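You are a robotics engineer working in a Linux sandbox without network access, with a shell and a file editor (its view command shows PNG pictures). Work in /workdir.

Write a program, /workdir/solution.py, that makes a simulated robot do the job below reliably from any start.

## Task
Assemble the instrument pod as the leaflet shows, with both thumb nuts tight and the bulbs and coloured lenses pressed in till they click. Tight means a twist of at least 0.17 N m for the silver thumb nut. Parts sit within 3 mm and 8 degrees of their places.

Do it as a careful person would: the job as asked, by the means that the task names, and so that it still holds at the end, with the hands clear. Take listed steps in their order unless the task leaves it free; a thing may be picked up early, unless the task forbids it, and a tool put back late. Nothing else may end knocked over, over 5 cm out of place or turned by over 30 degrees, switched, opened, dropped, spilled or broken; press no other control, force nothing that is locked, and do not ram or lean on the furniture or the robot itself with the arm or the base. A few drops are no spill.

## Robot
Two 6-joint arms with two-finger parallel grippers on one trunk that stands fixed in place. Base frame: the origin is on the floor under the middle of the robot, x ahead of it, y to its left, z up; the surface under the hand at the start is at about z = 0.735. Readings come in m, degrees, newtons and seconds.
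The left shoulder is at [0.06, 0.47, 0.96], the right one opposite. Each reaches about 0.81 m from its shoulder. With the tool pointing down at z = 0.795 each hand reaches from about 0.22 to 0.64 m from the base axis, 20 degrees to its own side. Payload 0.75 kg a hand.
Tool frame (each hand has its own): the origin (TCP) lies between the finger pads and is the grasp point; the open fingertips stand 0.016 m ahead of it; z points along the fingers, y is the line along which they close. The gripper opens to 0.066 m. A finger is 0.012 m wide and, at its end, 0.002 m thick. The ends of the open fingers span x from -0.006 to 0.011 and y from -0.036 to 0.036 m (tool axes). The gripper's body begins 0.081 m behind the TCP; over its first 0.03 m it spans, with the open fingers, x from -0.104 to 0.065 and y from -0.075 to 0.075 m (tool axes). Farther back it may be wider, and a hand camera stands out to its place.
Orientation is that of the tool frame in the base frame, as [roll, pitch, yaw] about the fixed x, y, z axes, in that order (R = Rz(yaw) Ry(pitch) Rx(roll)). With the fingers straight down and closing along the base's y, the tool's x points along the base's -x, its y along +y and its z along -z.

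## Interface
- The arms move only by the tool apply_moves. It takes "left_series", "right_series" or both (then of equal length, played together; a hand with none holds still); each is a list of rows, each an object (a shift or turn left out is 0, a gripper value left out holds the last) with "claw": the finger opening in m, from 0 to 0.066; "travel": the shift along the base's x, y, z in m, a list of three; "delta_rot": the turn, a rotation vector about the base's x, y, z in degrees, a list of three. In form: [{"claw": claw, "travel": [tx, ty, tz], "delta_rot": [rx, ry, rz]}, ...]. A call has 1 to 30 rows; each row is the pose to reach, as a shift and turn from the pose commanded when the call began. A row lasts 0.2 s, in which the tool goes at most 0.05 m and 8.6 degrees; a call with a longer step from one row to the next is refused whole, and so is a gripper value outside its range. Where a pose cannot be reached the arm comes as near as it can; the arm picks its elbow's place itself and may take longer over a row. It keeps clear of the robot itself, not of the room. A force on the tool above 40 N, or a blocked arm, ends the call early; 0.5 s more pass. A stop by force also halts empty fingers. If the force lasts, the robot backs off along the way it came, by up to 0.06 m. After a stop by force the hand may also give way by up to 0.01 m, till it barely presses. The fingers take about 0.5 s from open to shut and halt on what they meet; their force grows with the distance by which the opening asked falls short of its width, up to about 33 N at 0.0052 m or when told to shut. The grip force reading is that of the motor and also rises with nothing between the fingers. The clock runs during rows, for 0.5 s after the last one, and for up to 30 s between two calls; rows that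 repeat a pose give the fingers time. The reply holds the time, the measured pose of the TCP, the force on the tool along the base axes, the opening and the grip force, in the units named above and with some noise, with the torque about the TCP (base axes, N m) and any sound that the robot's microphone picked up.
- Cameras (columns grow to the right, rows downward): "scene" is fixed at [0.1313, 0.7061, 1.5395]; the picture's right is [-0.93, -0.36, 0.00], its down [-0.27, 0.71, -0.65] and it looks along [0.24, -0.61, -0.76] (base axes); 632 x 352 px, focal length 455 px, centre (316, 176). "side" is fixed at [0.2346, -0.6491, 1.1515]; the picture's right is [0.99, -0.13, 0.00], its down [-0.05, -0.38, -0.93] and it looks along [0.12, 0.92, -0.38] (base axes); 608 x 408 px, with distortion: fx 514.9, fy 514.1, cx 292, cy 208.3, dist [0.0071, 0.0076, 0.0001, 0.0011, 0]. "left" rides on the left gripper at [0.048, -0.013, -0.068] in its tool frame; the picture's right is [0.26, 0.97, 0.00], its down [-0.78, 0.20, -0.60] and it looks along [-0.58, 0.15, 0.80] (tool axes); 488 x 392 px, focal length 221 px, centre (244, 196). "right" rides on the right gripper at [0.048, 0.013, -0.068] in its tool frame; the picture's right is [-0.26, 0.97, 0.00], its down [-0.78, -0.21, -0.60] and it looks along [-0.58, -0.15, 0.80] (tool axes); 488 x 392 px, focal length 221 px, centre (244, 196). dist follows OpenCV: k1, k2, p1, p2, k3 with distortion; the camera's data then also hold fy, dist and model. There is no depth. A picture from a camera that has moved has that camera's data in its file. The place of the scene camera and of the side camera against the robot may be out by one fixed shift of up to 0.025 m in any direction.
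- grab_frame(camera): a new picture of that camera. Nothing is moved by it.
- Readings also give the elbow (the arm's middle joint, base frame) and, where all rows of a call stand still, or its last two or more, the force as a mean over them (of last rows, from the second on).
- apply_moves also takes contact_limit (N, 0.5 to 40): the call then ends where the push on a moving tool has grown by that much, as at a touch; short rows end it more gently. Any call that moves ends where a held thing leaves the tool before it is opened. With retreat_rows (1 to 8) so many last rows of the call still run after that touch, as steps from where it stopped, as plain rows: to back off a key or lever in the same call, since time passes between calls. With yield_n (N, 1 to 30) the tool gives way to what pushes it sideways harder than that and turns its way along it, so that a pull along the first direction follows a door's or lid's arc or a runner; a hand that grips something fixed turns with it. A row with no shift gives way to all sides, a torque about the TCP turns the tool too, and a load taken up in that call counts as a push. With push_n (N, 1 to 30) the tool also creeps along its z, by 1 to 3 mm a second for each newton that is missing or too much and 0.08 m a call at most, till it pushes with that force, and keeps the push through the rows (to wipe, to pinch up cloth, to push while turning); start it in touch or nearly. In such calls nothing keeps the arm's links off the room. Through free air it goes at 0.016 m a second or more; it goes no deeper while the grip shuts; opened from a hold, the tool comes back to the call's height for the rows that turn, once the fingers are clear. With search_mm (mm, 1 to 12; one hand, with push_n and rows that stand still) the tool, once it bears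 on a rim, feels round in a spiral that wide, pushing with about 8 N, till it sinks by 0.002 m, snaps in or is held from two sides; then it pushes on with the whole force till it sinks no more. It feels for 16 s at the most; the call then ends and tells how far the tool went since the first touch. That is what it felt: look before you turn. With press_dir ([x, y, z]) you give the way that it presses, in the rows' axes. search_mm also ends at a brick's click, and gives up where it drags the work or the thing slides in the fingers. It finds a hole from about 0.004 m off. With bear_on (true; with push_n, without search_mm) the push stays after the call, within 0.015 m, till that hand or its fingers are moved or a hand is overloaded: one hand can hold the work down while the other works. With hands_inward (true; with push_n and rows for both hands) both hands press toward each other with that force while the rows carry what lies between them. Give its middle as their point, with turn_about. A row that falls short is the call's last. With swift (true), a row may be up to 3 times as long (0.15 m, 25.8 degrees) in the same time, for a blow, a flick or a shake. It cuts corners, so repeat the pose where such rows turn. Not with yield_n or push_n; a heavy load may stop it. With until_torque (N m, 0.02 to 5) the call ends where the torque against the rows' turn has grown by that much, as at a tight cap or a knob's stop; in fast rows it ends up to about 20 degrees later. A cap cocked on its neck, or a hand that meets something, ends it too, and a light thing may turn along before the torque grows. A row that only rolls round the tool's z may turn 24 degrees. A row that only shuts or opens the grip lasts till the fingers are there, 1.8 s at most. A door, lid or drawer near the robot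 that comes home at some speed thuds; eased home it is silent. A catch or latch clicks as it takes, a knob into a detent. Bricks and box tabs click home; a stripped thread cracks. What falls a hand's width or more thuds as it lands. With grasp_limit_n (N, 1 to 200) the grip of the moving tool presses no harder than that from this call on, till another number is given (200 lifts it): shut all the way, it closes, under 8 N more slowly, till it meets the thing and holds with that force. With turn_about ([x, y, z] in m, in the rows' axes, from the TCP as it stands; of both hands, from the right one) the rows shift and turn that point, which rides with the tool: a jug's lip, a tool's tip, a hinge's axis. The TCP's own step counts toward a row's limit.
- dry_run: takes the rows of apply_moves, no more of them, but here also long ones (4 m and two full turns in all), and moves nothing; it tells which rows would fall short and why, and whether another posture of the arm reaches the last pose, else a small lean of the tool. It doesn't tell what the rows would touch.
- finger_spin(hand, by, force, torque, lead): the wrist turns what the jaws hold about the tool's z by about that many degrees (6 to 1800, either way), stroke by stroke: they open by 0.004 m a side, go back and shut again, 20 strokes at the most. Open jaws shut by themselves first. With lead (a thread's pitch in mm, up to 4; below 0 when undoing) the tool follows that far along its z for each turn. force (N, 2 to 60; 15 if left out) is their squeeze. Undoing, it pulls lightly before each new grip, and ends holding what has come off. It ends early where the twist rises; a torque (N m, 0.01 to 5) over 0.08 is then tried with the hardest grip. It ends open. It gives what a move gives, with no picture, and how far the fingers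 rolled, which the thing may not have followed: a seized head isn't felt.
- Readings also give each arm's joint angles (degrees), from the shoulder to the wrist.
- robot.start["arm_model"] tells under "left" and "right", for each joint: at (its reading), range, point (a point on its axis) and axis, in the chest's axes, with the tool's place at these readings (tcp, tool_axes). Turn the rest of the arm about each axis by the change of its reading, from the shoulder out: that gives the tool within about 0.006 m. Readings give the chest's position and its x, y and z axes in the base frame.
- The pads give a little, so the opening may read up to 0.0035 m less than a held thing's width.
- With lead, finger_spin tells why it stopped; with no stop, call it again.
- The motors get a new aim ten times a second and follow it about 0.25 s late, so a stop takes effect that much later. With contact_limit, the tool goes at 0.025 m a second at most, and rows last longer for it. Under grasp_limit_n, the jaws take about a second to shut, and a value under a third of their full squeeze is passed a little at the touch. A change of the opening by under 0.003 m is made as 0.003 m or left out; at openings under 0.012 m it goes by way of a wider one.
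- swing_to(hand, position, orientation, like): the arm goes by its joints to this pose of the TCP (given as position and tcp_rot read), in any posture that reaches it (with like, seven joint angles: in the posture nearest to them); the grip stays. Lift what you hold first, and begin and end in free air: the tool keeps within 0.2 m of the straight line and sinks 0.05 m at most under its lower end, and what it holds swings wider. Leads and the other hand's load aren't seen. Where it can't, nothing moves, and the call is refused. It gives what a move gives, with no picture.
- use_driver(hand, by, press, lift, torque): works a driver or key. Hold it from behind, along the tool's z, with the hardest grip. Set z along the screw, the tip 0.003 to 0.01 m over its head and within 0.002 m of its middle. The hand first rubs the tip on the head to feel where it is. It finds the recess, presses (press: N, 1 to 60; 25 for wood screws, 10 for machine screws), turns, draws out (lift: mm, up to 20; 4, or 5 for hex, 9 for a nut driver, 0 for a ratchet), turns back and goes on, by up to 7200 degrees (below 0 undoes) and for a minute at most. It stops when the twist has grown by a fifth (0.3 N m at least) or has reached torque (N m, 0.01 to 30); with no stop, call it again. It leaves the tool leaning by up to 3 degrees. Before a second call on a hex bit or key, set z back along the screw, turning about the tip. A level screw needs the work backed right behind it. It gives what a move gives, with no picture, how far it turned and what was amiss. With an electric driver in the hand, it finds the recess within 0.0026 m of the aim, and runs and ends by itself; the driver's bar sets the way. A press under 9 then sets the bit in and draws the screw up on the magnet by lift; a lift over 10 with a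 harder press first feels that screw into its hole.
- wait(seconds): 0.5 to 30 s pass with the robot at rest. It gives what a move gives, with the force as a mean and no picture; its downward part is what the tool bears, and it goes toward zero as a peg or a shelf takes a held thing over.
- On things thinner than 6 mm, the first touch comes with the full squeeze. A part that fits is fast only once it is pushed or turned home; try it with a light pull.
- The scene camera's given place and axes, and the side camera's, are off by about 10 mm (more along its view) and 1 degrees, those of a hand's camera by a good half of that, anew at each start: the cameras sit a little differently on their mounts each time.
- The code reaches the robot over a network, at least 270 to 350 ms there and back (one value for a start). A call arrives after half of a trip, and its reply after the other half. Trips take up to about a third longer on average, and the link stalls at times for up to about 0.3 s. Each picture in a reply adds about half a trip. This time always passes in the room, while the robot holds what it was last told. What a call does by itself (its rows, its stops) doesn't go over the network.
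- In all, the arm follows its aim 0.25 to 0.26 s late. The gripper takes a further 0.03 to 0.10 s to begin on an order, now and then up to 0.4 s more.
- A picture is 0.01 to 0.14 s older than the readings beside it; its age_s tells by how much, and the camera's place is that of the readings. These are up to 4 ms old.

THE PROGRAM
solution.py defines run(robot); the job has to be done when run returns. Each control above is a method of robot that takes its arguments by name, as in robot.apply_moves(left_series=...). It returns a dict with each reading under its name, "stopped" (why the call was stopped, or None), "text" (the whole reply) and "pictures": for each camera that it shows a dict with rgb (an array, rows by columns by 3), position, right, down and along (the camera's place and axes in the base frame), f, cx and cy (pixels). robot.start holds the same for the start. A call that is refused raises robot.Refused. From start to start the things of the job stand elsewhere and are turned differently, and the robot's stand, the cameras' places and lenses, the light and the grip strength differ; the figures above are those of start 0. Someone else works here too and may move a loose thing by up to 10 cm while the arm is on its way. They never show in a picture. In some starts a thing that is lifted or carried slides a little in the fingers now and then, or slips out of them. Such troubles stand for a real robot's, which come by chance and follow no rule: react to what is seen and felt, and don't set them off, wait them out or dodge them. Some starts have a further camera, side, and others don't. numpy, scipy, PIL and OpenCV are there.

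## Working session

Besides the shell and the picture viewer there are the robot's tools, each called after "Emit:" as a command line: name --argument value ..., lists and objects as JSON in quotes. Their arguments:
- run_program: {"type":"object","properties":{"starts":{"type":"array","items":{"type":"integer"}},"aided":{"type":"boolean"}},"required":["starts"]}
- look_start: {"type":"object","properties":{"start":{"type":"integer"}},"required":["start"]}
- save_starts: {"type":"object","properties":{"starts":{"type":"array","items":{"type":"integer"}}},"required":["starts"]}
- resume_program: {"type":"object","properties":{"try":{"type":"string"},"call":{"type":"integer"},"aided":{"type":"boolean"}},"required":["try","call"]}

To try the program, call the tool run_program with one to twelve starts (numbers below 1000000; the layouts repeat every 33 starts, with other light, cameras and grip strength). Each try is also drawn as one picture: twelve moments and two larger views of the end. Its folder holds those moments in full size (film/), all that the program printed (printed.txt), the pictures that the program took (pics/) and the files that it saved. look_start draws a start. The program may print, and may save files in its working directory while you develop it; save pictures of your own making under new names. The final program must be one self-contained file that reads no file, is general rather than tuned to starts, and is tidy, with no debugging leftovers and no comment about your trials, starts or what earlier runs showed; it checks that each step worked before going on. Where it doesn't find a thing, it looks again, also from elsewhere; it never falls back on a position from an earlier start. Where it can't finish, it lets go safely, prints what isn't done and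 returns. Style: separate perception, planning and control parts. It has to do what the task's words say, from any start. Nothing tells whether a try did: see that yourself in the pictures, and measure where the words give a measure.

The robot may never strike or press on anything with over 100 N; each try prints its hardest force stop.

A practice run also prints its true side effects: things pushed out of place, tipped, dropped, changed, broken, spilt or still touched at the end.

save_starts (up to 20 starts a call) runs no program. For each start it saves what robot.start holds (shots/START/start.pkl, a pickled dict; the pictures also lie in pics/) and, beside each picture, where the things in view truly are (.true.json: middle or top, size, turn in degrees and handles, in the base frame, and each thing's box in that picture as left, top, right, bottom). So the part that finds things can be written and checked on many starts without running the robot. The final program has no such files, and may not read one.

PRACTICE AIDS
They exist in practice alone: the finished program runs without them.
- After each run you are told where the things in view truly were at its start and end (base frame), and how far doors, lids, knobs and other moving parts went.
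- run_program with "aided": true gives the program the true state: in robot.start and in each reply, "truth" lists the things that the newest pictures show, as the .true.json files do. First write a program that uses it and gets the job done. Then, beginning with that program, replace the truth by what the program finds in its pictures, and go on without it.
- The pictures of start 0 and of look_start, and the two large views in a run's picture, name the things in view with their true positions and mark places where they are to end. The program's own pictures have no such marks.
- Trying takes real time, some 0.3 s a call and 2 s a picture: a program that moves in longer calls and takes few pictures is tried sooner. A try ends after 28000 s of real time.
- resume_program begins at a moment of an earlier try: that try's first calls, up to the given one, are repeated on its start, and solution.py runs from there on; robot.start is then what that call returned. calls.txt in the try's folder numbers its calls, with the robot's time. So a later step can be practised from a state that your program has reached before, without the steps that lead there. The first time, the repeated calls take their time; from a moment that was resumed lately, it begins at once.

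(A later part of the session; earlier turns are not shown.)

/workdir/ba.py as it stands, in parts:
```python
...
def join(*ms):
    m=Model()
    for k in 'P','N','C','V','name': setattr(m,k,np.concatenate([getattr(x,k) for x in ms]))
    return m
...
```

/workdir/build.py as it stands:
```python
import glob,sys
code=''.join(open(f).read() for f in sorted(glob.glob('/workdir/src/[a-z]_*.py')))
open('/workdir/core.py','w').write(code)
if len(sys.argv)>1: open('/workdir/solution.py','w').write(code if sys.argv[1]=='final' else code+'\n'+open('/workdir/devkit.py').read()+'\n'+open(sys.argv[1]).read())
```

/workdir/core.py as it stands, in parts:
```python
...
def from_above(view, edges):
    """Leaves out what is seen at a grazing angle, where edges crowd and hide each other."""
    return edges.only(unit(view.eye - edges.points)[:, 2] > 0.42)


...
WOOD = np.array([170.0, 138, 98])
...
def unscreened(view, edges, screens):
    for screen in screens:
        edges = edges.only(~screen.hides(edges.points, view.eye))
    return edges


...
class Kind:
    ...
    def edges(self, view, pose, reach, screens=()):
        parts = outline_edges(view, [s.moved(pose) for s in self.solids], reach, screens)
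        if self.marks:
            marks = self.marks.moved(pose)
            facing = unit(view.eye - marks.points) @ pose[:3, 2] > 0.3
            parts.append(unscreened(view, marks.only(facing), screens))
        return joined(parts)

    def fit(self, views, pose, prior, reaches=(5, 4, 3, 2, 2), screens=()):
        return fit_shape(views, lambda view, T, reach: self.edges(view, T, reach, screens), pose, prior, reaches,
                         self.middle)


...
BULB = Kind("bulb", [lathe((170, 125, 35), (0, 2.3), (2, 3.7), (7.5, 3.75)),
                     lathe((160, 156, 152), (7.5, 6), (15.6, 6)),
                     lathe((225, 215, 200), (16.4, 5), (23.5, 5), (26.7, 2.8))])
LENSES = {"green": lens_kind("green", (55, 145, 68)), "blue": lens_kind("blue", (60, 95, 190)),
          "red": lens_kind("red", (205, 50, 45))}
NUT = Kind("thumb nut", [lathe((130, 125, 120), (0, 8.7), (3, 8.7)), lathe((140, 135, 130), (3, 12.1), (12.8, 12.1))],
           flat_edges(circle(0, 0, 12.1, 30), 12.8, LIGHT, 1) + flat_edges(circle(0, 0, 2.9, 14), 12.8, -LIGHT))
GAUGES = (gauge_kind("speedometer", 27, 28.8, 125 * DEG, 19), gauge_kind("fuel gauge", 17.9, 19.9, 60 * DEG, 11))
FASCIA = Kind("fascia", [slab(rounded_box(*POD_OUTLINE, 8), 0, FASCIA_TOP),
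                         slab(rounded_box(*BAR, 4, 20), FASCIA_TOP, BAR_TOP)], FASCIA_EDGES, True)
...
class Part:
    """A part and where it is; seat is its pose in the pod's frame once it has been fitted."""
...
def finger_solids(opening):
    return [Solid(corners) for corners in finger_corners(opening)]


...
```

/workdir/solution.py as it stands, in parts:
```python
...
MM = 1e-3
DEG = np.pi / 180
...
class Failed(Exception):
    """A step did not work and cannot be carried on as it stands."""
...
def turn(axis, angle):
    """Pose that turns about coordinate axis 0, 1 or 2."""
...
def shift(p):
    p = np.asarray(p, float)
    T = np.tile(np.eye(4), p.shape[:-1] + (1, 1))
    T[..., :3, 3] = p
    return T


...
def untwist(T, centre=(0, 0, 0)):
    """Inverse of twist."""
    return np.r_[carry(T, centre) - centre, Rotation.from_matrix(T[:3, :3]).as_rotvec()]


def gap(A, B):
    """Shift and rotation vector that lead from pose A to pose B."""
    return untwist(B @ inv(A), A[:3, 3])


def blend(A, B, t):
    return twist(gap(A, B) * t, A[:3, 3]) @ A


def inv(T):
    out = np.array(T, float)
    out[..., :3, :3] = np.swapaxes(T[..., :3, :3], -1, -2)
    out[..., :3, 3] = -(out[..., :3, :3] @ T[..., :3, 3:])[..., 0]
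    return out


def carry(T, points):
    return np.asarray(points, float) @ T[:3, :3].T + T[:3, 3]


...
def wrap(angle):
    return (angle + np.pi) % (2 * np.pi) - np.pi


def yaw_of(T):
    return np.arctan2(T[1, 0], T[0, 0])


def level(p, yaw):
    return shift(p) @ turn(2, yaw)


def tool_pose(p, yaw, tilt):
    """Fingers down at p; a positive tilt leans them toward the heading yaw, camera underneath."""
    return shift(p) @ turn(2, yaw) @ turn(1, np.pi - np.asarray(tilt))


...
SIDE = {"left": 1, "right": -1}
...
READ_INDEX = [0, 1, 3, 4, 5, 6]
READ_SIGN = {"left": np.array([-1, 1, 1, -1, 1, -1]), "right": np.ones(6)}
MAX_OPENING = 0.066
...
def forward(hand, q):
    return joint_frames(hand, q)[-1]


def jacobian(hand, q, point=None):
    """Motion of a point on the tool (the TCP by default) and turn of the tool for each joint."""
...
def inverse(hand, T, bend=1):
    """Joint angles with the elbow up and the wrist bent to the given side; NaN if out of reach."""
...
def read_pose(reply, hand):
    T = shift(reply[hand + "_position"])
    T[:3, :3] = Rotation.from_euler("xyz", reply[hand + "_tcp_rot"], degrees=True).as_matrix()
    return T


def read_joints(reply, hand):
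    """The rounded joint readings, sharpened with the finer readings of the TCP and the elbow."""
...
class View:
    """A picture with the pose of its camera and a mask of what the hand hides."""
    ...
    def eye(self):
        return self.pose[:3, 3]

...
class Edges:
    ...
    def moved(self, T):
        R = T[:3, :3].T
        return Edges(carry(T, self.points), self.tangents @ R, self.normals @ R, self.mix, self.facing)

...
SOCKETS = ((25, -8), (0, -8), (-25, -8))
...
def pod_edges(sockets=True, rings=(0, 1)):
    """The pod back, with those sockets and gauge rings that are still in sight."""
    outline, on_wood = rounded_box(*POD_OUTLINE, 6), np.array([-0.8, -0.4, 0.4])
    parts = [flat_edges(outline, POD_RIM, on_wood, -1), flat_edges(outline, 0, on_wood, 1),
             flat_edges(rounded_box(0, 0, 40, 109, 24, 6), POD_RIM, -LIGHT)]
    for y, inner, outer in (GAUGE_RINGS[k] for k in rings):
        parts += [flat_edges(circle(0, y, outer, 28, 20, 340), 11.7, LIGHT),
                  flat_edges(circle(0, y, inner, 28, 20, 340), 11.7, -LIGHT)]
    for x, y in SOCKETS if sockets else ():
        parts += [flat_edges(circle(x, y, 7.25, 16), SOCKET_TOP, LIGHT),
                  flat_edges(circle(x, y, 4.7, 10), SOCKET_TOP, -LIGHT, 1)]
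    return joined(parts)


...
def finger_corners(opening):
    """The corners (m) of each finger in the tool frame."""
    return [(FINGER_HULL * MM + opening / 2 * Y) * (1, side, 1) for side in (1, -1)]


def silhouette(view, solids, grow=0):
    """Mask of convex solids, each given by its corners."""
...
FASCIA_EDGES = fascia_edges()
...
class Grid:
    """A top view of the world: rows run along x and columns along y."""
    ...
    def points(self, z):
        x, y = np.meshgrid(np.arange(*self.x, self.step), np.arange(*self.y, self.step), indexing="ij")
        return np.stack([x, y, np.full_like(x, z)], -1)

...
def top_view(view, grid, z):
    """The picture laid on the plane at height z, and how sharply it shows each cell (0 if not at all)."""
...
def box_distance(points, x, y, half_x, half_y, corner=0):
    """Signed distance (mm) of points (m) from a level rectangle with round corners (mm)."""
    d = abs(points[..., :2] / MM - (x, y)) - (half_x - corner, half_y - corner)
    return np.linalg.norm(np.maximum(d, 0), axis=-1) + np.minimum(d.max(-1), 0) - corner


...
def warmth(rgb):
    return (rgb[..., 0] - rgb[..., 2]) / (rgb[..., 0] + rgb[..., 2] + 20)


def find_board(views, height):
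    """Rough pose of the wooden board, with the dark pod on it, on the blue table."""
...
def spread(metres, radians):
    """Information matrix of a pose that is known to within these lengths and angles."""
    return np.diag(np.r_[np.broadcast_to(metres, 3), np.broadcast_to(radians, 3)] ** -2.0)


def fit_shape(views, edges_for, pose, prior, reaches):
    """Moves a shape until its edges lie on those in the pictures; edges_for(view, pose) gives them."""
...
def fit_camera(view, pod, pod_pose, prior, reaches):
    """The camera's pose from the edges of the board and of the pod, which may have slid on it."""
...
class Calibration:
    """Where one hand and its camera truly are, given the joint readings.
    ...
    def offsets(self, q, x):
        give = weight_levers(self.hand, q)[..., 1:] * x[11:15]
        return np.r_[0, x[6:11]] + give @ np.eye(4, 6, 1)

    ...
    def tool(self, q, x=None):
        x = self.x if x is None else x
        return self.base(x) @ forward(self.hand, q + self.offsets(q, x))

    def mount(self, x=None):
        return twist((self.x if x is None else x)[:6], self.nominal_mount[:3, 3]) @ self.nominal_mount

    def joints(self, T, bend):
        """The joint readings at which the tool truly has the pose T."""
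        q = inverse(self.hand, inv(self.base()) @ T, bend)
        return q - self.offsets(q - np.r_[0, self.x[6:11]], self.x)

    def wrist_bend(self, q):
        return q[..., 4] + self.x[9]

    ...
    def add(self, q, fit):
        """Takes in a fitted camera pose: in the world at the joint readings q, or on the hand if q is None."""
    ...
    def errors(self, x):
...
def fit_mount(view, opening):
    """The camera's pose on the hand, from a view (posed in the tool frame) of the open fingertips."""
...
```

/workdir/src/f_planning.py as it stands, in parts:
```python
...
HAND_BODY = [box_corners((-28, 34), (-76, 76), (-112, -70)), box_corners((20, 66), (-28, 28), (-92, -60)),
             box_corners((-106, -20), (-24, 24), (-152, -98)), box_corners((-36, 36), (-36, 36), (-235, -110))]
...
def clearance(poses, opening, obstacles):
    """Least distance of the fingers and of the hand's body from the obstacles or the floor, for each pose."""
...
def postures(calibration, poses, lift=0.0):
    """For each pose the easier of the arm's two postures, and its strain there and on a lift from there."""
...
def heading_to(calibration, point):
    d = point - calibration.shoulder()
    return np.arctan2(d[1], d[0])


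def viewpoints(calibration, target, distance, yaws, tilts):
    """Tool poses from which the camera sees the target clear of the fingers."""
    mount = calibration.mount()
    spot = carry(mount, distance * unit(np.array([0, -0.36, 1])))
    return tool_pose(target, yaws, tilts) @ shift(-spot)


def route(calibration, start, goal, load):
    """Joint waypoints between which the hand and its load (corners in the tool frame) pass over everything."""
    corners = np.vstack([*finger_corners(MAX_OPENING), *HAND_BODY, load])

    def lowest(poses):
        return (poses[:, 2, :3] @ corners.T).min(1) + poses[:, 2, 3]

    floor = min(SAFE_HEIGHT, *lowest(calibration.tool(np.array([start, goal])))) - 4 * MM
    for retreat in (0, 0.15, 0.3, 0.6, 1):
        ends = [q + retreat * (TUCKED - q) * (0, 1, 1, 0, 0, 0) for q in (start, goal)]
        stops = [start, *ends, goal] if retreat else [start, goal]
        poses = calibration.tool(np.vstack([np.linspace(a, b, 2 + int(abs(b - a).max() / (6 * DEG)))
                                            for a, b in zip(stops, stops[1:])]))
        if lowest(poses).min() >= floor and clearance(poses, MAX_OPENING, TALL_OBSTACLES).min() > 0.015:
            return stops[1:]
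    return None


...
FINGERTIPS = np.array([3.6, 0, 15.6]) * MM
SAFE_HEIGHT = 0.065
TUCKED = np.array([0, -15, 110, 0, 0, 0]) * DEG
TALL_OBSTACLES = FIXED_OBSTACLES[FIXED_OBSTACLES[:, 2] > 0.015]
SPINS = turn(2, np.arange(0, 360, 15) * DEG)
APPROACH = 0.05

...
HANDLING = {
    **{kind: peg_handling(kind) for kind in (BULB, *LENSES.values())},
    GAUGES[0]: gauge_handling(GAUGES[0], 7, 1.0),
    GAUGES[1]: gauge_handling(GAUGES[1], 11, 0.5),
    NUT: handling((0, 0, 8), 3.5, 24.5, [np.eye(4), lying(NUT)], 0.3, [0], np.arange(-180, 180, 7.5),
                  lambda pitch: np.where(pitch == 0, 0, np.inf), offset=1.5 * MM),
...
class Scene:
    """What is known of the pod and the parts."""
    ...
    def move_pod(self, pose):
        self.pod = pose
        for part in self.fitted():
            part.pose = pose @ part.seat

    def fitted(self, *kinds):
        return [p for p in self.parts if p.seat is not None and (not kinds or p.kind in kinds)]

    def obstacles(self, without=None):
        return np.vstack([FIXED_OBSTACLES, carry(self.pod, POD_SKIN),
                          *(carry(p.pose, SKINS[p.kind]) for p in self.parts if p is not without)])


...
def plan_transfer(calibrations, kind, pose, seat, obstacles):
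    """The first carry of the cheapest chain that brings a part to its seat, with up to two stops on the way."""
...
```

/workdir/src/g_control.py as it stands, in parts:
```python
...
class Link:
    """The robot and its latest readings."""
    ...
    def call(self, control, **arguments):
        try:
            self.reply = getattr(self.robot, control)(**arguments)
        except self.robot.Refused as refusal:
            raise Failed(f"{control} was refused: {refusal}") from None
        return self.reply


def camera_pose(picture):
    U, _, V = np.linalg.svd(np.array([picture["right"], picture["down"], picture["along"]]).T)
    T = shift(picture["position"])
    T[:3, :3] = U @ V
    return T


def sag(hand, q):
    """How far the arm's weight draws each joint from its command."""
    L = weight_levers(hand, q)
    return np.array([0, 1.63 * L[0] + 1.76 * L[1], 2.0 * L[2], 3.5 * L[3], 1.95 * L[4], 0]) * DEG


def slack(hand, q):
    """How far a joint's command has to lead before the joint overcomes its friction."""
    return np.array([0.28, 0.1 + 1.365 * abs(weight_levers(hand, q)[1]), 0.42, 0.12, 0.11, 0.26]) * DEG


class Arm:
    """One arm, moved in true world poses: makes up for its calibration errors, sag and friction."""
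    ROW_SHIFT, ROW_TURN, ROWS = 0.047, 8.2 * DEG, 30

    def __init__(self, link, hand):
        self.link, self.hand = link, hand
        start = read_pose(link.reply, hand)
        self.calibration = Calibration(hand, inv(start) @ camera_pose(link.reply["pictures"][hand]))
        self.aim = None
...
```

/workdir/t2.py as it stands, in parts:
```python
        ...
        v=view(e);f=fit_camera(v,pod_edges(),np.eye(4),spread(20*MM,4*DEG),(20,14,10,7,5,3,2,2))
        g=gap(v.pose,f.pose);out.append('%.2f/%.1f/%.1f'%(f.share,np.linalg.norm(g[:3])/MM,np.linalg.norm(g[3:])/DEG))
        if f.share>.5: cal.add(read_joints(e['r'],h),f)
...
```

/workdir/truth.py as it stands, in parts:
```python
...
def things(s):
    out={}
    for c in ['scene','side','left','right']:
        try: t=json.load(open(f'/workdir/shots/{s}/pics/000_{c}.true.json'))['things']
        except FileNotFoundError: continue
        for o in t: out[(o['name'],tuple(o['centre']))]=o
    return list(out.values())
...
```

```bash
cd /workdir; python3 - <<'E'
s=open('src/f_planning.py').read()
s=s.replace("SAFE_HEIGHT = 0.065","SAFE_HEIGHT = 0.068").replace("APPROACH = 0.05","APPROACH = 0.07")
s=s.replace('''def route(calibration, start, goal, load):
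    """Joint waypoints between which the hand and its load (corners in the tool frame) pass over everything."""
    corners = np.vstack([*finger_corners(MAX_OPENING), *HAND_BODY, load])

    def lowest(poses):
        return (poses[:, 2, :3] @ corners.T).min(1) + poses[:, 2, 3]

    floor = min(SAFE_HEIGHT, *lowest(calibration.tool(np.array([start, goal])))) - 4 * MM
''','''def lowest(poses, opening, load):
    """Height of the lowest point of the hand and its load (corners in the tool frame)."""
    corners = np.vstack([*finger_corners(opening), *HAND_BODY, load])
    return (poses[..., 2, :3] @ corners.T).min(-1) + poses[..., 2, 3]


def overhead(pose, opening, load):
    """The pose straight above the given one at which the hand and its load pass over everything."""
    return shift(max(SAFE_HEIGHT - lowest(pose, opening, load), 0) * Z) @ pose


def route(calibration, start, goal, opening, load):
    """Joint waypoints between which the hand and its load stay in free air; None if there are none."""
    floor = min(SAFE_HEIGHT, *lowest(calibration.tool(np.array([start, goal])), opening, load)) - 4 * MM
''').replace("if lowest(poses).min() >= floor and clearance(poses, MAX_OPENING, TALL_OBSTACLES).min() > 0.015:","if lowest(poses, opening, load).min() >= floor and clearance(poses, opening, TALL_OBSTACLES).min() > 0.012:")
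open('src/f_planning.py','w').write(s)

s=open('src/g_control.py').read()
a=s.index('class Arm:')
s=s[:a]+'''STIFFNESS = np.array([43, 265, 227, 10.4, 37, 10.4])
NO_LOAD = np.zeros((0, 3))


class Arm:
    """One arm, moved in true world poses: makes up for its calibration errors, sag and friction."""
    ROW_SHIFT, ROW_TURN, ROWS = 0.047, 8.2 * DEG, 30

    def __init__(self, link, hand):
        self.link, self.hand = link, hand
        start = read_pose(link.reply, hand)
        self.calibration = Calibration(hand, inv(start) @ camera_pose(link.reply["pictures"][hand]))
        self.white_balance = np.ones(3)
        self.aim = None
        self.held = None

    @property
    def q(self):
        return read_joints(self.link.reply, self.hand)

    @property
    def pose(self):
        return self.calibration.tool(self.q)

    @property
    def bend(self):
        return 1 if self.calibration.wrist_bend(self.q) >= 0 else -1

    @property
    def opening(self):
        return self.link.reply[self.hand + "_gripper_width"]

    @property
    def load(self):
        """The corners of the held part in the tool frame."""
        return carry(self.held.pose, self.held.kind.corners) if self.held else NO_LOAD

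    def look(self):
        picture = self.link.robot.grab_frame(camera=self.hand)["pictures"][self.hand]
        view = View((picture["rgb"] * self.white_balance).astype(np.float32), picture["f"],
                    np.array([picture["cx"], picture["cy"]]) - 0.5, self.calibration.mount())
        held = [solid.corners for solid in self.held.solids] if self.held else []
        view.hidden = silhouette(view, finger_corners(self.opening) + held, 4)
        view.pose = self.pose @ view.pose
        return view

    def holding(self, q, push=0.0):
        """The command that holds the joints at q while the fingertips bear their load and push down."""
        force = ((HANDLING[self.held.kind].weight if self.held else 0) - push) * Z
        true = q + self.calibration.offsets(q, self.calibration.x)
        tips = carry(forward(self.hand, true), FINGERTIPS - 2 * MM * Z)
        return q - sag(self.hand, q) + force @ jacobian(self.hand, true, tips)[:3] / STIFFNESS

    def jump(self, command):
        """Sends one joint command, which also makes the commanded pose known."""
        T, like = forward(self.hand, command), np.zeros(7)
        like[READ_INDEX] = command * READ_SIGN[self.hand] / DEG
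        self.link.call("swing_to", hand=self.hand, position=T[:3, 3].tolist(), like=like.tolist(),
                       orientation=Rotation.from_matrix(T[:3, :3]).as_euler("xyz", degrees=True).tolist())
        self.aim = None if self.link.reply["stopped"] else T
        if self.aim is None:
            raise Failed(f"the {self.hand} arm was stopped on its way: {self.link.reply['stopped']}")

    def command(self, commands, claw=None, **options):
        """Sends joint commands as rows, with further rows wherever a step would be too long."""
        if self.aim is None:
            self.jump(self.holding(self.q))
        poses = [self.aim]
        for T in forward(self.hand, np.array(commands)):
            step, last = gap(poses[-1], T), poses[-1]
            n = int(max(np.linalg.norm(step[:3]) / self.ROW_SHIFT, np.linalg.norm(step[3:]) / self.ROW_TURN)) + 1
            poses += [blend(last, T, (k + 1) / n) for k in range(n)]
        for batch in np.array_split(np.array(poses[1:]), (len(poses) - 2) // self.ROWS + 1):
            steps = [gap(self.aim, T) for T in batch]
            rows = [{"travel": s[:3].tolist(), "delta_rot": (s[3:] / DEG).tolist()} for s in steps]
            if claw is not None:
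                rows = [{**row, "claw": float(claw)} for row in rows]
            reply = self.link.call("apply_moves", **{self.hand + "_series": rows}, **options)
            self.aim = None if reply["stopped"] or "out of reach" in reply["text"] else batch[-1]
            if self.aim is None:
                return False
        return True

    def follow(self, path, claw=None, dwell=1, **options):
        """Leads the joints along a path of readings, ahead of their friction, and lets them rest at its end."""
        path = np.vstack([self.q, path])
        heading = np.zeros(6)
        commands = []
        for before, q in zip(path, path[1:]):
            heading = np.where(abs(q - before) > 0.004 * DEG, np.sign(q - before), heading)
            commands.append(self.holding(q) + heading * slack(self.hand, q))
        commands += commands[-1:] * dwell + [self.holding(path[-1])]
        return self.command(commands, claw, **options)

    def line(self, goal, step=0.012, claw=None, **options):
        """Moves the tool along a straight line, with a slow end."""
        start = self.pose
        way = gap(start, goal)
        rows = int(max(np.linalg.norm(way[:3]) / step, np.linalg.norm(way[3:]) / (5 * DEG))) + 1
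        share = np.r_[np.linspace(0, 1 - 0.25 / rows, rows + 1)[1:], 1]
        path = self.calibration.joints(np.array([blend(start, goal, t) for t in share]), self.bend)
        if np.isnan(path).any():
            raise Failed(f"the {self.hand} arm cannot reach that far")
        return self.follow(path, claw, **options)

    def swing(self, *stops):
        """Goes through free air, straight in joint space from stop to stop."""
        for stop in stops:
            start = self.q
            for q in np.linspace(start, stop, 2 + int(abs(stop - start).max() / (100 * DEG)))[1:]:
                self.jump(self.holding(q) + np.sign(stop - start) * slack(self.hand, q))

    def travel(self, q):
        stops = route(self.calibration, self.q, q, self.opening, self.load)
        if stops is None:
            raise Failed(f"the {self.hand} arm has no free way")
        self.swing(*stops)

    def hover(self, pose):
        """Travels to the safe height over a pose, in the posture that suits that pose."""
        q, cost = postures(self.calibration, pose[None], APPROACH)
        bend = 1 if self.calibration.wrist_bend(q[0]) >= 0 else -1
        q = self.calibration.joints(overhead(pose, self.opening, self.load), bend)
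        if np.isnan(q).any():
            raise Failed(f"the {self.hand} arm cannot reach that far")
        self.travel(q)

    def rise(self):
        """Lifts the hand straight up to the safe height."""
        self.line(shift(3 * MM * Z) @ overhead(self.pose, self.opening, self.load))

    def park(self):
        self.travel(inverse(self.hand, tool_pose([0.3, 0.44 * SIDE[self.hand], 1.05], 0, 0)))

    def grip(self, opening, **options):
        self.link.call("apply_moves", **{self.hand + "_series": [{"claw": float(opening)}]}, **options)
'''
open('src/g_control.py','w').write(s)
E
cat > devkit.py <<'E'
import pickle,time,traceback,re,sys
np.set_printoptions(precision=2,suppress=True,linewidth=190)
U6=np.repeat([MM,DEG],3)
L=open('log.txt','w');CALLS=[];VIEWS=[];FITS=[];NOW=[0.]
def log(*a): print('[%d %.0fs]'%(len(CALLS),NOW[0]),*a,file=L,flush=True)
def extra(r): return [l for l in r['text'].split('\n') if l and not re.match(r'(t:|left_|right_|chest|\w+ joints allow)',l)]
class Spy:
    "wraps the robot: remembers the truth and logs the calls"
    def __init__(s,robot):
        s.robot=robot;s.start=robot.start;s.Refused=robot.Refused;s.things={};s.last=[];s.note(robot.start)
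    def note(s,r):
        for t in r.get('truth') or []:
            key=[k for k,o in s.things.items() if o['name']==t['name'] and (('bulb' not in t['name'] and 'nut' not in t['name']) or np.linalg.norm(np.subtract(o['centre'],t['centre']))<.008)]
            s.things[key[0] if key else len(s.things)]=t
        s.last=r.get('truth') or s.last
    def __getattr__(s,k):
        def f(**kw):
            try: r=getattr(s.robot,k)(**kw)
            except s.Refused as e: log('REFUSED',k,e);raise
            s.note(r);CALLS.append((k,kw,{a:b for a,b in r.items() if a not in('pictures',)}));NOW[0]=r.get('t',NOW[0])
            if k!='grab_frame':
                x=[l for l in extra(r) if not re.match(r'(Done|Moved|The arm (went|swung))',l)]
                if x or r['stopped']: log('   >',k,r['stopped'],' | '.join(x)[:300])
            return r
        return f
    def world(s):
        b=[t for t in s.things.values() if 'board' in t['name']][0]
        return inv(level([*b['centre'][:2],.745],(b['yaw']+90)*DEG)@shift([-.02,0,0]))
    def find(s,name,last=False):
        W=s.world();return [(carry(W,t['centre']),t.get('yaw',0)*DEG+yaw_of(W),t) for t in (s.last if last else s.things.values()) if name in t['name']]
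def pack(v,**kw): return dict(rgb=cv2.imencode('.jpg',np.clip(v.rgb*.8,0,255).astype(np.uint8),[cv2.IMWRITE_JPEG_QUALITY,98,cv2.IMWRITE_JPEG_SAMPLING_FACTOR,cv2.IMWRITE_JPEG_SAMPLING_FACTOR_444])[1],pose=v.pose.copy(),hidden=None if v.hidden is None else np.packbits(v.hidden),**kw)
_look=Arm.look
def look(arm):
    v=_look(arm);VIEWS.append(pack(v,h=arm.hand,q=arm.q,tool=arm.pose,opening=arm.opening,call=len(CALLS),by=sys._getframe(1).f_code.co_name+'<'+sys._getframe(2).f_code.co_name,held=arm.held and (arm.held.kind.name,arm.held.pose),marks=[],truth=CALLS[-1][2].get('truth')));return v
Arm.look=look
def mark(points,n=-1): VIEWS[n]['marks'].append(points)
def dump(**kw): pickle.dump(dict(V=VIEWS,calls=CALLS,**kw),open('V.pkl','wb'))
def kind_of(n): return BULB if 'bulb' in n else NUT if 'nut' in n else FASCIA if 'fascia' in n else GAUGES[0] if 'speed' in n else GAUGES[1] if 'fuel' in n else LENSES[n.split()[0]] if 'lens' in n else None
E
cat > x2.py <<'E'
def look_at(arm,target,distance,yaw,tilt):
    dy,dt=np.meshgrid(np.arange(-40,41,10)*DEG,np.arange(-30,31,5)*DEG)
    P=viewpoints(arm.calibration,np.array(target,float),distance,yaw+dy.ravel(),tilt+dt.ravel())
    q,c=postures(arm.calibration,P);c=c*.3+(dy.ravel()/(25*DEG))**2+(dt.ravel()/(15*DEG))**2+.2*np.nan_to_num(abs(q-arm.q).max(1))
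    if arm.calibration.sightings: c[lowest(P,arm.opening,arm.load)<SAFE_HEIGHT]=np.inf
    for k in np.argsort(c)[:40]:
        if not np.isfinite(c[k]): break
        stops=route(arm.calibration,arm.q,q[k],arm.opening,arm.load) if arm.calibration.sightings else [q[k]]
        if stops:
            try: arm.swing(*stops);return arm.look()
            except Failed as e: log(e)
    log('no view',target,distance,yaw/DEG,tilt/DEG)
def calibrate(arm):
    cal=arm.calibration;s=SIDE[arm.hand];first=[]
    for x,t in((.27,-10),(.42,0),(.55,15)):
        first.append((look_at(arm,[x,.03+.16*s,.745],.33,0,t*DEG),arm.q))
    v=View(np.max([v.rgb for v,_ in first],0),first[0][0].focal,first[0][0].centre,cal.mount())
    f=fit_mount(v,arm.opening);cal.add(None,f)
    def repose(v,q): v.pose=cal.tool(q)@cal.mount();return v
    B=find_board([repose(*a) for a in first],.745);o=['mount %.2f'%f.share];cal.rough_base=inv(B)
    def learn(v,q):
        repose(v,q);f=fit_camera(v,pod_edges(),np.eye(4),spread(20*MM,4*DEG),(20,14,10,7,5,3,2,2) if len(cal.sightings)<7 else (7,5,3,2,2))
        g=gap(v.pose,f.pose);o.append('%.2f/%.1f/%.1f'%(f.share,np.linalg.norm(g[:3])/MM,np.linalg.norm(g[3:])/DEG))
        if f.share>.6: cal.add(q,f)
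    for a in (first[1],first[0],first[2]): learn(*a)
    for x,y,D,yaw,tilt in [(.15,.27,.25,0,20),(.03,.15,.22,-60,20),(-.04,.25,.22,-95,0),(0,.08,.2,-150,-40),(-.1,.02,.25,-20,10),(-.08,.22,.22,0,20),(.03,.15,.22,60,20),(-.04,.25,.22,95,0),(0,.08,.2,150,-40)]:
        t=np.array([x,y*s,0]);v=look_at(arm,t,D,heading_to(cal,t)+yaw*DEG,tilt*DEG)
        if v: first.append((v,arm.q));learn(v,arm.q)
    log(arm.hand,*o,'chi',np.sqrt((cal.errors(cal.x)**2).sum(1)).round(0))
    g=Grid((-.11,.15),(-.29,.29),.006);P=g.points(0);C=[]
    for v,q in first:
        rgb,w=top_view(repose(v,q),g,0);C.append(rgb[(w>0)&(warmth(rgb)>.1)&(box_distance(P,58,0,115,125)>0)])
    arm.white_balance=WOOD/np.median(np.concatenate(C),0)
def edges_of_pod(scene):
    if scene.fitted(FASCIA): return FASCIA_EDGES.moved(scene.fitted(FASCIA)[0].seat)
    return pod_edges(not scene.fitted(BULB),[k for k in(0,1) if not scene.fitted(GAUGES[k])])
def see_pod(scene,v):
    E=edges_of_pod(scene);S=[s for p in scene.fitted(BULB,*GAUGES) for s in p.solids if not scene.fitted(FASCIA)]
    f=fit_shape([v],lambda v,T,r:unscreened(v,from_above(v,E.moved(T)),S),scene.pod,spread([4*MM,4*MM,1*MM],[.3*DEG,.3*DEG,3*DEG]),(8,6,4,3,2,2))
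    mark(E.moved(f.pose).points);log('  pod %.2f/%d'%(f.share,f.good),gap(scene.pod,f.pose)/U6)
    if f.share>.5: scene.move_pod(level([*f.pose[:2,3],0],yaw_of(f.pose)));return f.pose
    return scene.pod
def see_held(arm,v):
    K=arm.held.kind;w=View(v.rgb,v.focal,v.centre,arm.calibration.mount());S=finger_solids(arm.opening)
    f=K.fit([w],arm.held.pose,spread([2*MM,.7*MM,2*MM],[3*DEG,6*DEG,3*DEG]),(7,5,4,3,2,2),S)
    c=carry(arm.held.pose,K.middle);mark(carry(arm.pose,K.edges(w,f.pose,2,S).points))
    log('  held %.2f/%d'%(f.share,f.good),untwist(f.pose@inv(arm.held.pose),c)/U6,'sd',np.sqrt(np.diag(np.linalg.inv(f.information+spread(2*MM,5*DEG))))/U6,'open %.1f'%(arm.opening/MM));arm.held.pose=f.pose
def see_part(part,V,flat=True):
    K=part.kind;P=part.pose
    f=K.fit(V,P,spread([4*MM,4*MM,1*MM],[DEG,DEG,10*DEG] if flat else 10*DEG),(7,5,4,3,2,2))
    mark(K.edges(V[-1],f.pose,2).points);log('  part %.2f/%d'%(f.share,f.good),untwist(f.pose@inv(P),part.middle)/U6);return f
def tell(spy,name):
    pod=spy.find('pod back')[0];W=inv(level([*pod[0][:2],0],pod[1]+90*DEG))
    log('  truth',*['%s %s t%s y%.0f;'%(t['name'].split()[-1],(carry(W,p)/MM).round(1),t['tilt'],wrap(y+yaw_of(W))/DEG) for p,y,t in spy.find(name,True)])
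def pick(spy,scene,arm,part,tr):
    arm.grip(tr.opening);part.pose=tr.start
    v1=look_at(arm,part.middle,.17,yaw_of(tr.start@tr.grip@turn(1,np.pi)) if abs((tr.start@tr.grip)[2,0])<.3 else heading_to(arm.calibration,part.middle),0)
    if v1: part.pose=see_part(part,[v1]).pose
    arm.hover(part.pose@tr.grip);arm.line(shift(.022*Z)@part.pose@tr.grip)
    part.pose=see_part(part,[v for v in(v1,arm.look()) if v]).pose
    T=part.pose@tr.grip;arm.line(T,.005);log('  at grasp',gap(T,arm.pose)/U6)
    arm.grip(0);log('  shut %.1f'%(arm.opening/MM),gap(T,arm.pose)/U6,arm.link.reply[arm.hand+'_grip_force'])
    arm.held=Part(part.kind,inv(arm.pose)@part.pose);see_held(arm,arm.look())
    G=shift(3*MM*Z)@overhead(arm.pose,arm.opening,arm.load);arm.rise();log('  risen',gap(G,arm.pose)/U6);see_held(arm,arm.look());tell(spy,part.kind.name.split()[-1])
def release(arm,opening):
    arm.grip(opening);arm.held=None;arm.rise()
def set_down(spy,scene,arm,part,tr):
    arm.hover(tr.goal@inv(arm.held.pose));see_held(arm,arm.look());T=tr.goal@inv(arm.held.pose)
    arm.line(shift(.008*Z)@T);arm.line(shift(-.001*Z)@T,.003);part.pose=arm.pose@arm.held.pose;log('  down',gap(T,arm.pose)/U6);release(arm,tr.release)
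    part.pose=tr.goal;part.pose=see_part(part,[arm.look()]).pose
def tip_error(arm,goal): return untwist(arm.pose@arm.held.pose@inv(goal),goal[:3,3])/U6
def insert(spy,scene,arm,part,tr,seat,mouth):
    seat=inv(scene.pod)@tr.goal;K=part.kind
    arm.hover(tr.goal@inv(arm.held.pose));v=arm.look();see_held(arm,v);goal=see_pod(scene,v)@seat
    arm.line(shift((mouth+.012)*Z)@goal@inv(arm.held.pose));v=arm.look();see_held(arm,v);goal=see_pod(scene,v)@seat
    for k in range(3):
        arm.line(shift((mouth+.004-k*.001)*Z)@goal@inv(arm.held.pose),.003);e=tip_error(arm,goal);log('  above',e)
        if np.hypot(*e[:2])<.7: break
    arm.line(goal@inv(arm.held.pose),.0015);log('  in',tip_error(arm,goal));v=arm.look();see_held(arm,v);log('  in',tip_error(arm,goal));tell(spy,K.name.split()[-1])
    return goal,seat
def press(spy,arm,goal,forces):
    q=arm.calibration.joints(goal@inv(arm.held.pose),arm.bend);last=0
    for F in forces:
        arm.command([arm.holding(q,f) for f in np.linspace(last,F,4)[1:]]+[arm.holding(q,F)]*2);last=F;r=arm.link.reply
        CALLS[-1][2]['dev']=dict(h=arm.hand,cmd=arm.holding(q,F),q=arm.q,F=F)
        log('  push',F,tip_error(arm,goal),r[arm.hand+'_mean force'])
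        if 'click' in r['text']: break
    arm.command([arm.holding(arm.q,f) for f in np.linspace(last,0,4)[1:]]);see_held(arm,arm.look());log('  eased',tip_error(arm,goal))
def setup(robot):
    spy=Spy(robot);link=Link(spy);arms=[Arm(link,h) for h in SIDE];scene=Scene()
    arms[1].swing(inverse('right',tool_pose([.3,-.44,1.05],0,0)))
    for arm in arms: calibrate(arm);arm.park()
    for p,yaw,t in spy.find(''):
        K=kind_of(t['name'])
        if K: scene.parts.append(Part(K,level(p,yaw+(90*DEG if K.keyed else 180*DEG if 'lens' in K.name else 0))@turn(1,t['tilt']*DEG*(not K.keyed))@shift(-K.middle)))
    return spy,arms,scene
def bring(spy,arms,scene,part,seat):
    for leg in range(4):
        tr=plan_transfer([a.calibration for a in arms],part.kind,part.pose,scene.pod@seat,scene.obstacles(part));arm=arms[tr.hand];other=arms[1-tr.hand]
        log(part.kind.name,arm.hand,'final' if tr.final else 'relay','tilts %.0f/%.0f cost %.1f'%(*[np.arccos(np.clip(-(T@tr.grip)[2,2],-1,1))/DEG*np.sign(-(T@tr.grip)[2,0]+1e-6) for T in(tr.start,tr.goal)],tr.cost),part.middle/MM)
        if abs(other.link.reply[other.hand+'_position'][1])<.4 or other.pose[2,3]<.25: other.park()
        pick(spy,scene,arm,part,tr)
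        if tr.final: return arm,tr
        set_down(spy,scene,arm,part,tr)
def run(robot):
    try:
        spy,arms,scene=setup(robot)
        for (x,y),part in zip(SOCKETS,[p for p in scene.parts if p.kind is BULB]):
            seat=shift([x*MM,y*MM,.003]);arm,tr=bring(spy,arms,scene,part,seat)
            goal,seat=insert(spy,scene,arm,part,tr,seat,.0074);press(spy,arm,goal,(3,6,10,14,18,22,26))
            release(arm,tr.release);part.seat=seat;part.pose=scene.pod@seat;see_part(part,[arm.look()]);tell(spy,'bulb')
    except Exception: log(traceback.format_exc())
    dump()
E
python3 build.py x2.py && python3 -c "import ast;ast.parse(open('solution.py').read())"
```

```text
(no output)
```

Emit:
run_program --starts '[0,1,4]' --aided true

```text
start 0: the program ran to its end; ended at 216 s after 158 calls; force stops 1, the hardest at 44 N; side effects: none; picture: runs/010_start0/film.png
truly, at the start (base frame, m): black pod back middle [0.393, 0.125, 0.77], turned -91.0 degrees; speedometer middle [0.461, 0.448, 0.757], turned -1.0 degrees; fuel gauge middle [0.459, 0.367, 0.762], turned 37.0 degrees; teal pod fascia middle [0.51, 0.122, 0.759], turned -91.0 degrees; small panel bulb middle [0.281, 0.174, 0.751], turned -34.0 degrees; small panel bulb middle [0.306, 0.325, 0.751], turned -104.0 degrees; small panel bulb middle [0.29, 0.072, 0.751], turned -144.0 degrees; silver thumb nut middle [0.505, -0.04, 0.751], turned 147.0 degrees; silver thumb nut middle [0.525, -0.14, 0.751], turned 96.0 degrees; green warning lens middle [0.287, -0.117, 0.751], turned 159.0 degrees; blue warning lens middle [0.427, -0.079, 0.751], turned 65.0 degrees; red warning lens middle [0.567, -0.011, 0.741], turned -28.0 degrees; pod parts board middle [0.413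, 0.124, 0.745], turned -91.0 degrees
truly, at the end (base frame, m): black pod back middle [0.385, 0.123, 0.77], turned -90.0 degrees; speedometer middle [0.46, 0.448, 0.757], turned -1.0 degrees; fuel gauge middle [0.459, 0.367, 0.762], turned 37.0 degrees; teal pod fascia middle [0.51, 0.122, 0.759], turned -91.0 degrees; small panel bulb middle [0.41, 0.115, 0.763], turned -158.0 degrees; small panel bulb middle [0.385, 0.116, 0.764], turned -159.0 degrees; small panel bulb middle [0.29, 0.072, 0.751], turned -144.0 degrees; silver thumb nut middle [0.505, -0.04, 0.751], turned 147.0 degrees; silver thumb nut middle [0.525, -0.14, 0.751], turned 96.0 degrees; green warning lens middle [0.287, -0.117, 0.751], turned 159.0 degrees; blue warning lens middle [0.427, -0.079, 0.751], turned 65.0 degrees; red warning lens middle [0.567, -0.011, 0.741], turned -28.0 degrees; pod parts board middle [0.413, 0.124, 0.745], turned -91.0 degrees; red patch lead middle [0.564, -0.495, 0.737]; yellow patch lead middle [0.564, -0.365, 0.737]; pod leaflet middle [0.776, 0.159, 0.868], turned -86.0 degrees

start 1: the program ran to its end; ended at 206 s after 137 calls; force stops 0; side effects: pod bulb1 on the floor; pod back is still touched; picture: runs/010_start1/film.png
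truly, at the start (base frame, m): black pod back middle [0.365, -0.03, 0.77], turned -90.0 degrees; speedometer middle [0.31, 0.314, 0.752], turned 131.0 degrees; fuel gauge middle [0.498, 0.202, 0.762], turned 6.0 degrees; teal pod fascia middle [0.482, -0.03, 0.759], turned -90.0 degrees; small panel bulb middle [0.224, 0.059, 0.741], turned -92.0 degrees; small panel bulb middle [0.209, 0.168, 0.741], turned -2.0 degrees; small panel bulb middle [0.292, 0.049, 0.751], turned -21.0 degrees; silver thumb nut middle [0.544, -0.199, 0.741], turned -9.0 degrees; silver thumb nut middle [0.523, -0.27, 0.751], turned -78.0 degrees; green warning lens middle [0.277, -0.183, 0.751], turned -171.0 degrees; blue warning lens middle [0.357, -0.341, 0.741], turned 102.0 degrees; red warning lens middle [0.481, -0.215, 0.751], turned 66.0 degrees; pod parts board middle [0.385, -0.03, 0.745], turned -90.0 degrees; pod leaflet middle [0.72, -0.096, 0.868], turned -85.0 degrees; yellow patch lead middle [0.514, -0.515, 0.737]; yellow plug middle [0.609, -0.479, 0.741], turned -90.0 degrees
truly, at the end (base frame, m): black pod back middle [0.359, -0.031, 0.77], turned -92.0 degrees; speedometer middle [0.31, 0.314, 0.752], turned 131.0 degrees; fuel gauge middle [0.498, 0.202, 0.762], turned 6.0 degrees; teal pod fascia middle [0.482, -0.03, 0.759], turned -90.0 degrees; small panel bulb middle [0.224, 0.059, 0.741], turned -92.0 degrees; small panel bulb middle [0.359, 0.048, 0.006], turned -160.0 degrees; small panel bulb middle [0.291, 0.049, 0.751], turned -22.0 degrees; silver thumb nut middle [0.544, -0.199, 0.741], turned -9.0 degrees; silver thumb nut middle [0.523, -0.27, 0.751], turned -78.0 degrees; green warning lens middle [0.277, -0.183, 0.751], turned -171.0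 degrees; blue warning lens middle [0.357, -0.341, 0.741], turned 102.0 degrees; red warning lens middle [0.48, -0.215, 0.751], turned 66.0 degrees; pod parts board middle [0.385, -0.03, 0.745], turned -90.0 degrees; pod leaflet middle [0.72, -0.096, 0.868], turned -85.0 degrees; yellow patch lead middle [0.514, -0.515, 0.737]; red patch lead middle [0.514, -0.645, 0.737]

start 4: the program ran to its end; ended at 275 s after 186 calls; force stops 0; side effects: pod bulb0 on the floor; picture: runs/010_start4/film.png
truly, at the start (base frame, m): black pod back middle [0.415, 0.02, 0.77], turned -90.0 degrees; speedometer middle [0.506, 0.218, 0.762], turned -89.0 degrees; fuel gauge middle [0.606, 0.202, 0.752], turned 0.0 degrees; teal pod fascia middle [0.532, 0.02, 0.759], turned -90.0 degrees; small panel bulb middle [0.247, 0.16, 0.741], turned 33.0 degrees; small panel bulb middle [0.352, 0.173, 0.751], turned -92.0 degrees; small panel bulb middle [0.323, 0.296, 0.751], turned 55.0 degrees; silver thumb nut middle [0.529, -0.166, 0.751], turned -11.0 degrees; silver thumb nut middle [0.517, -0.237, 0.751], turned -32.0 degrees; green warning lens middle [0.312, -0.145, 0.751], turned 179.0 degrees; blue warning lens middle [0.356, -0.308, 0.741], turned -123.0 degrees; red warning lens middle [0.365, -0.163, 0.751], turned -117.0 degrees; pod parts board middle [0.435, 0.02, 0.745], turned -90.0 degrees
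truly, at the end (base frame, m): black pod back middle [0.39, 0.024, 0.77], turned -88.0 degrees; speedometer middle [0.506, 0.218, 0.762], turned -89.0 degrees; fuel gauge middle [0.606, 0.202, 0.752], turned 0.0 degrees; teal pod fascia middle [0.522, 0.063, 0.759], turned -89.0 degrees; small panel bulb middle [0.654, -0.483, 0.006], turned 0.0 degrees; small panel bulb middle [0.418, -0.01, 0.755], turned -124.0 degrees; small panel bulb middle [0.375, 0.006, 0.758], turned 74.0 degrees; silver thumb nut middle [0.529, -0.166, 0.751], turned -11.0 degrees; silver thumb nut middle [0.517, -0.237, 0.751], turned -32.0 degrees; green warning lens middle [0.312, -0.145, 0.751], turned 179.0 degrees; blue warning lens middle [0.356, -0.308, 0.741], turned -123.0 degrees; red warning lens middle [0.365, -0.163, 0.751], turned -117.0 degrees; pod parts board middle [0.435, 0.02, 0.745], turned -90.0 degrees; pod leaflet middle [0.755, -0.037, 0.868], turned -90.0 degrees; yellow patch lead middle [0.564, -0.465, 0.737]; red patch lead middle [0.564, -0.595, 0.737]
```

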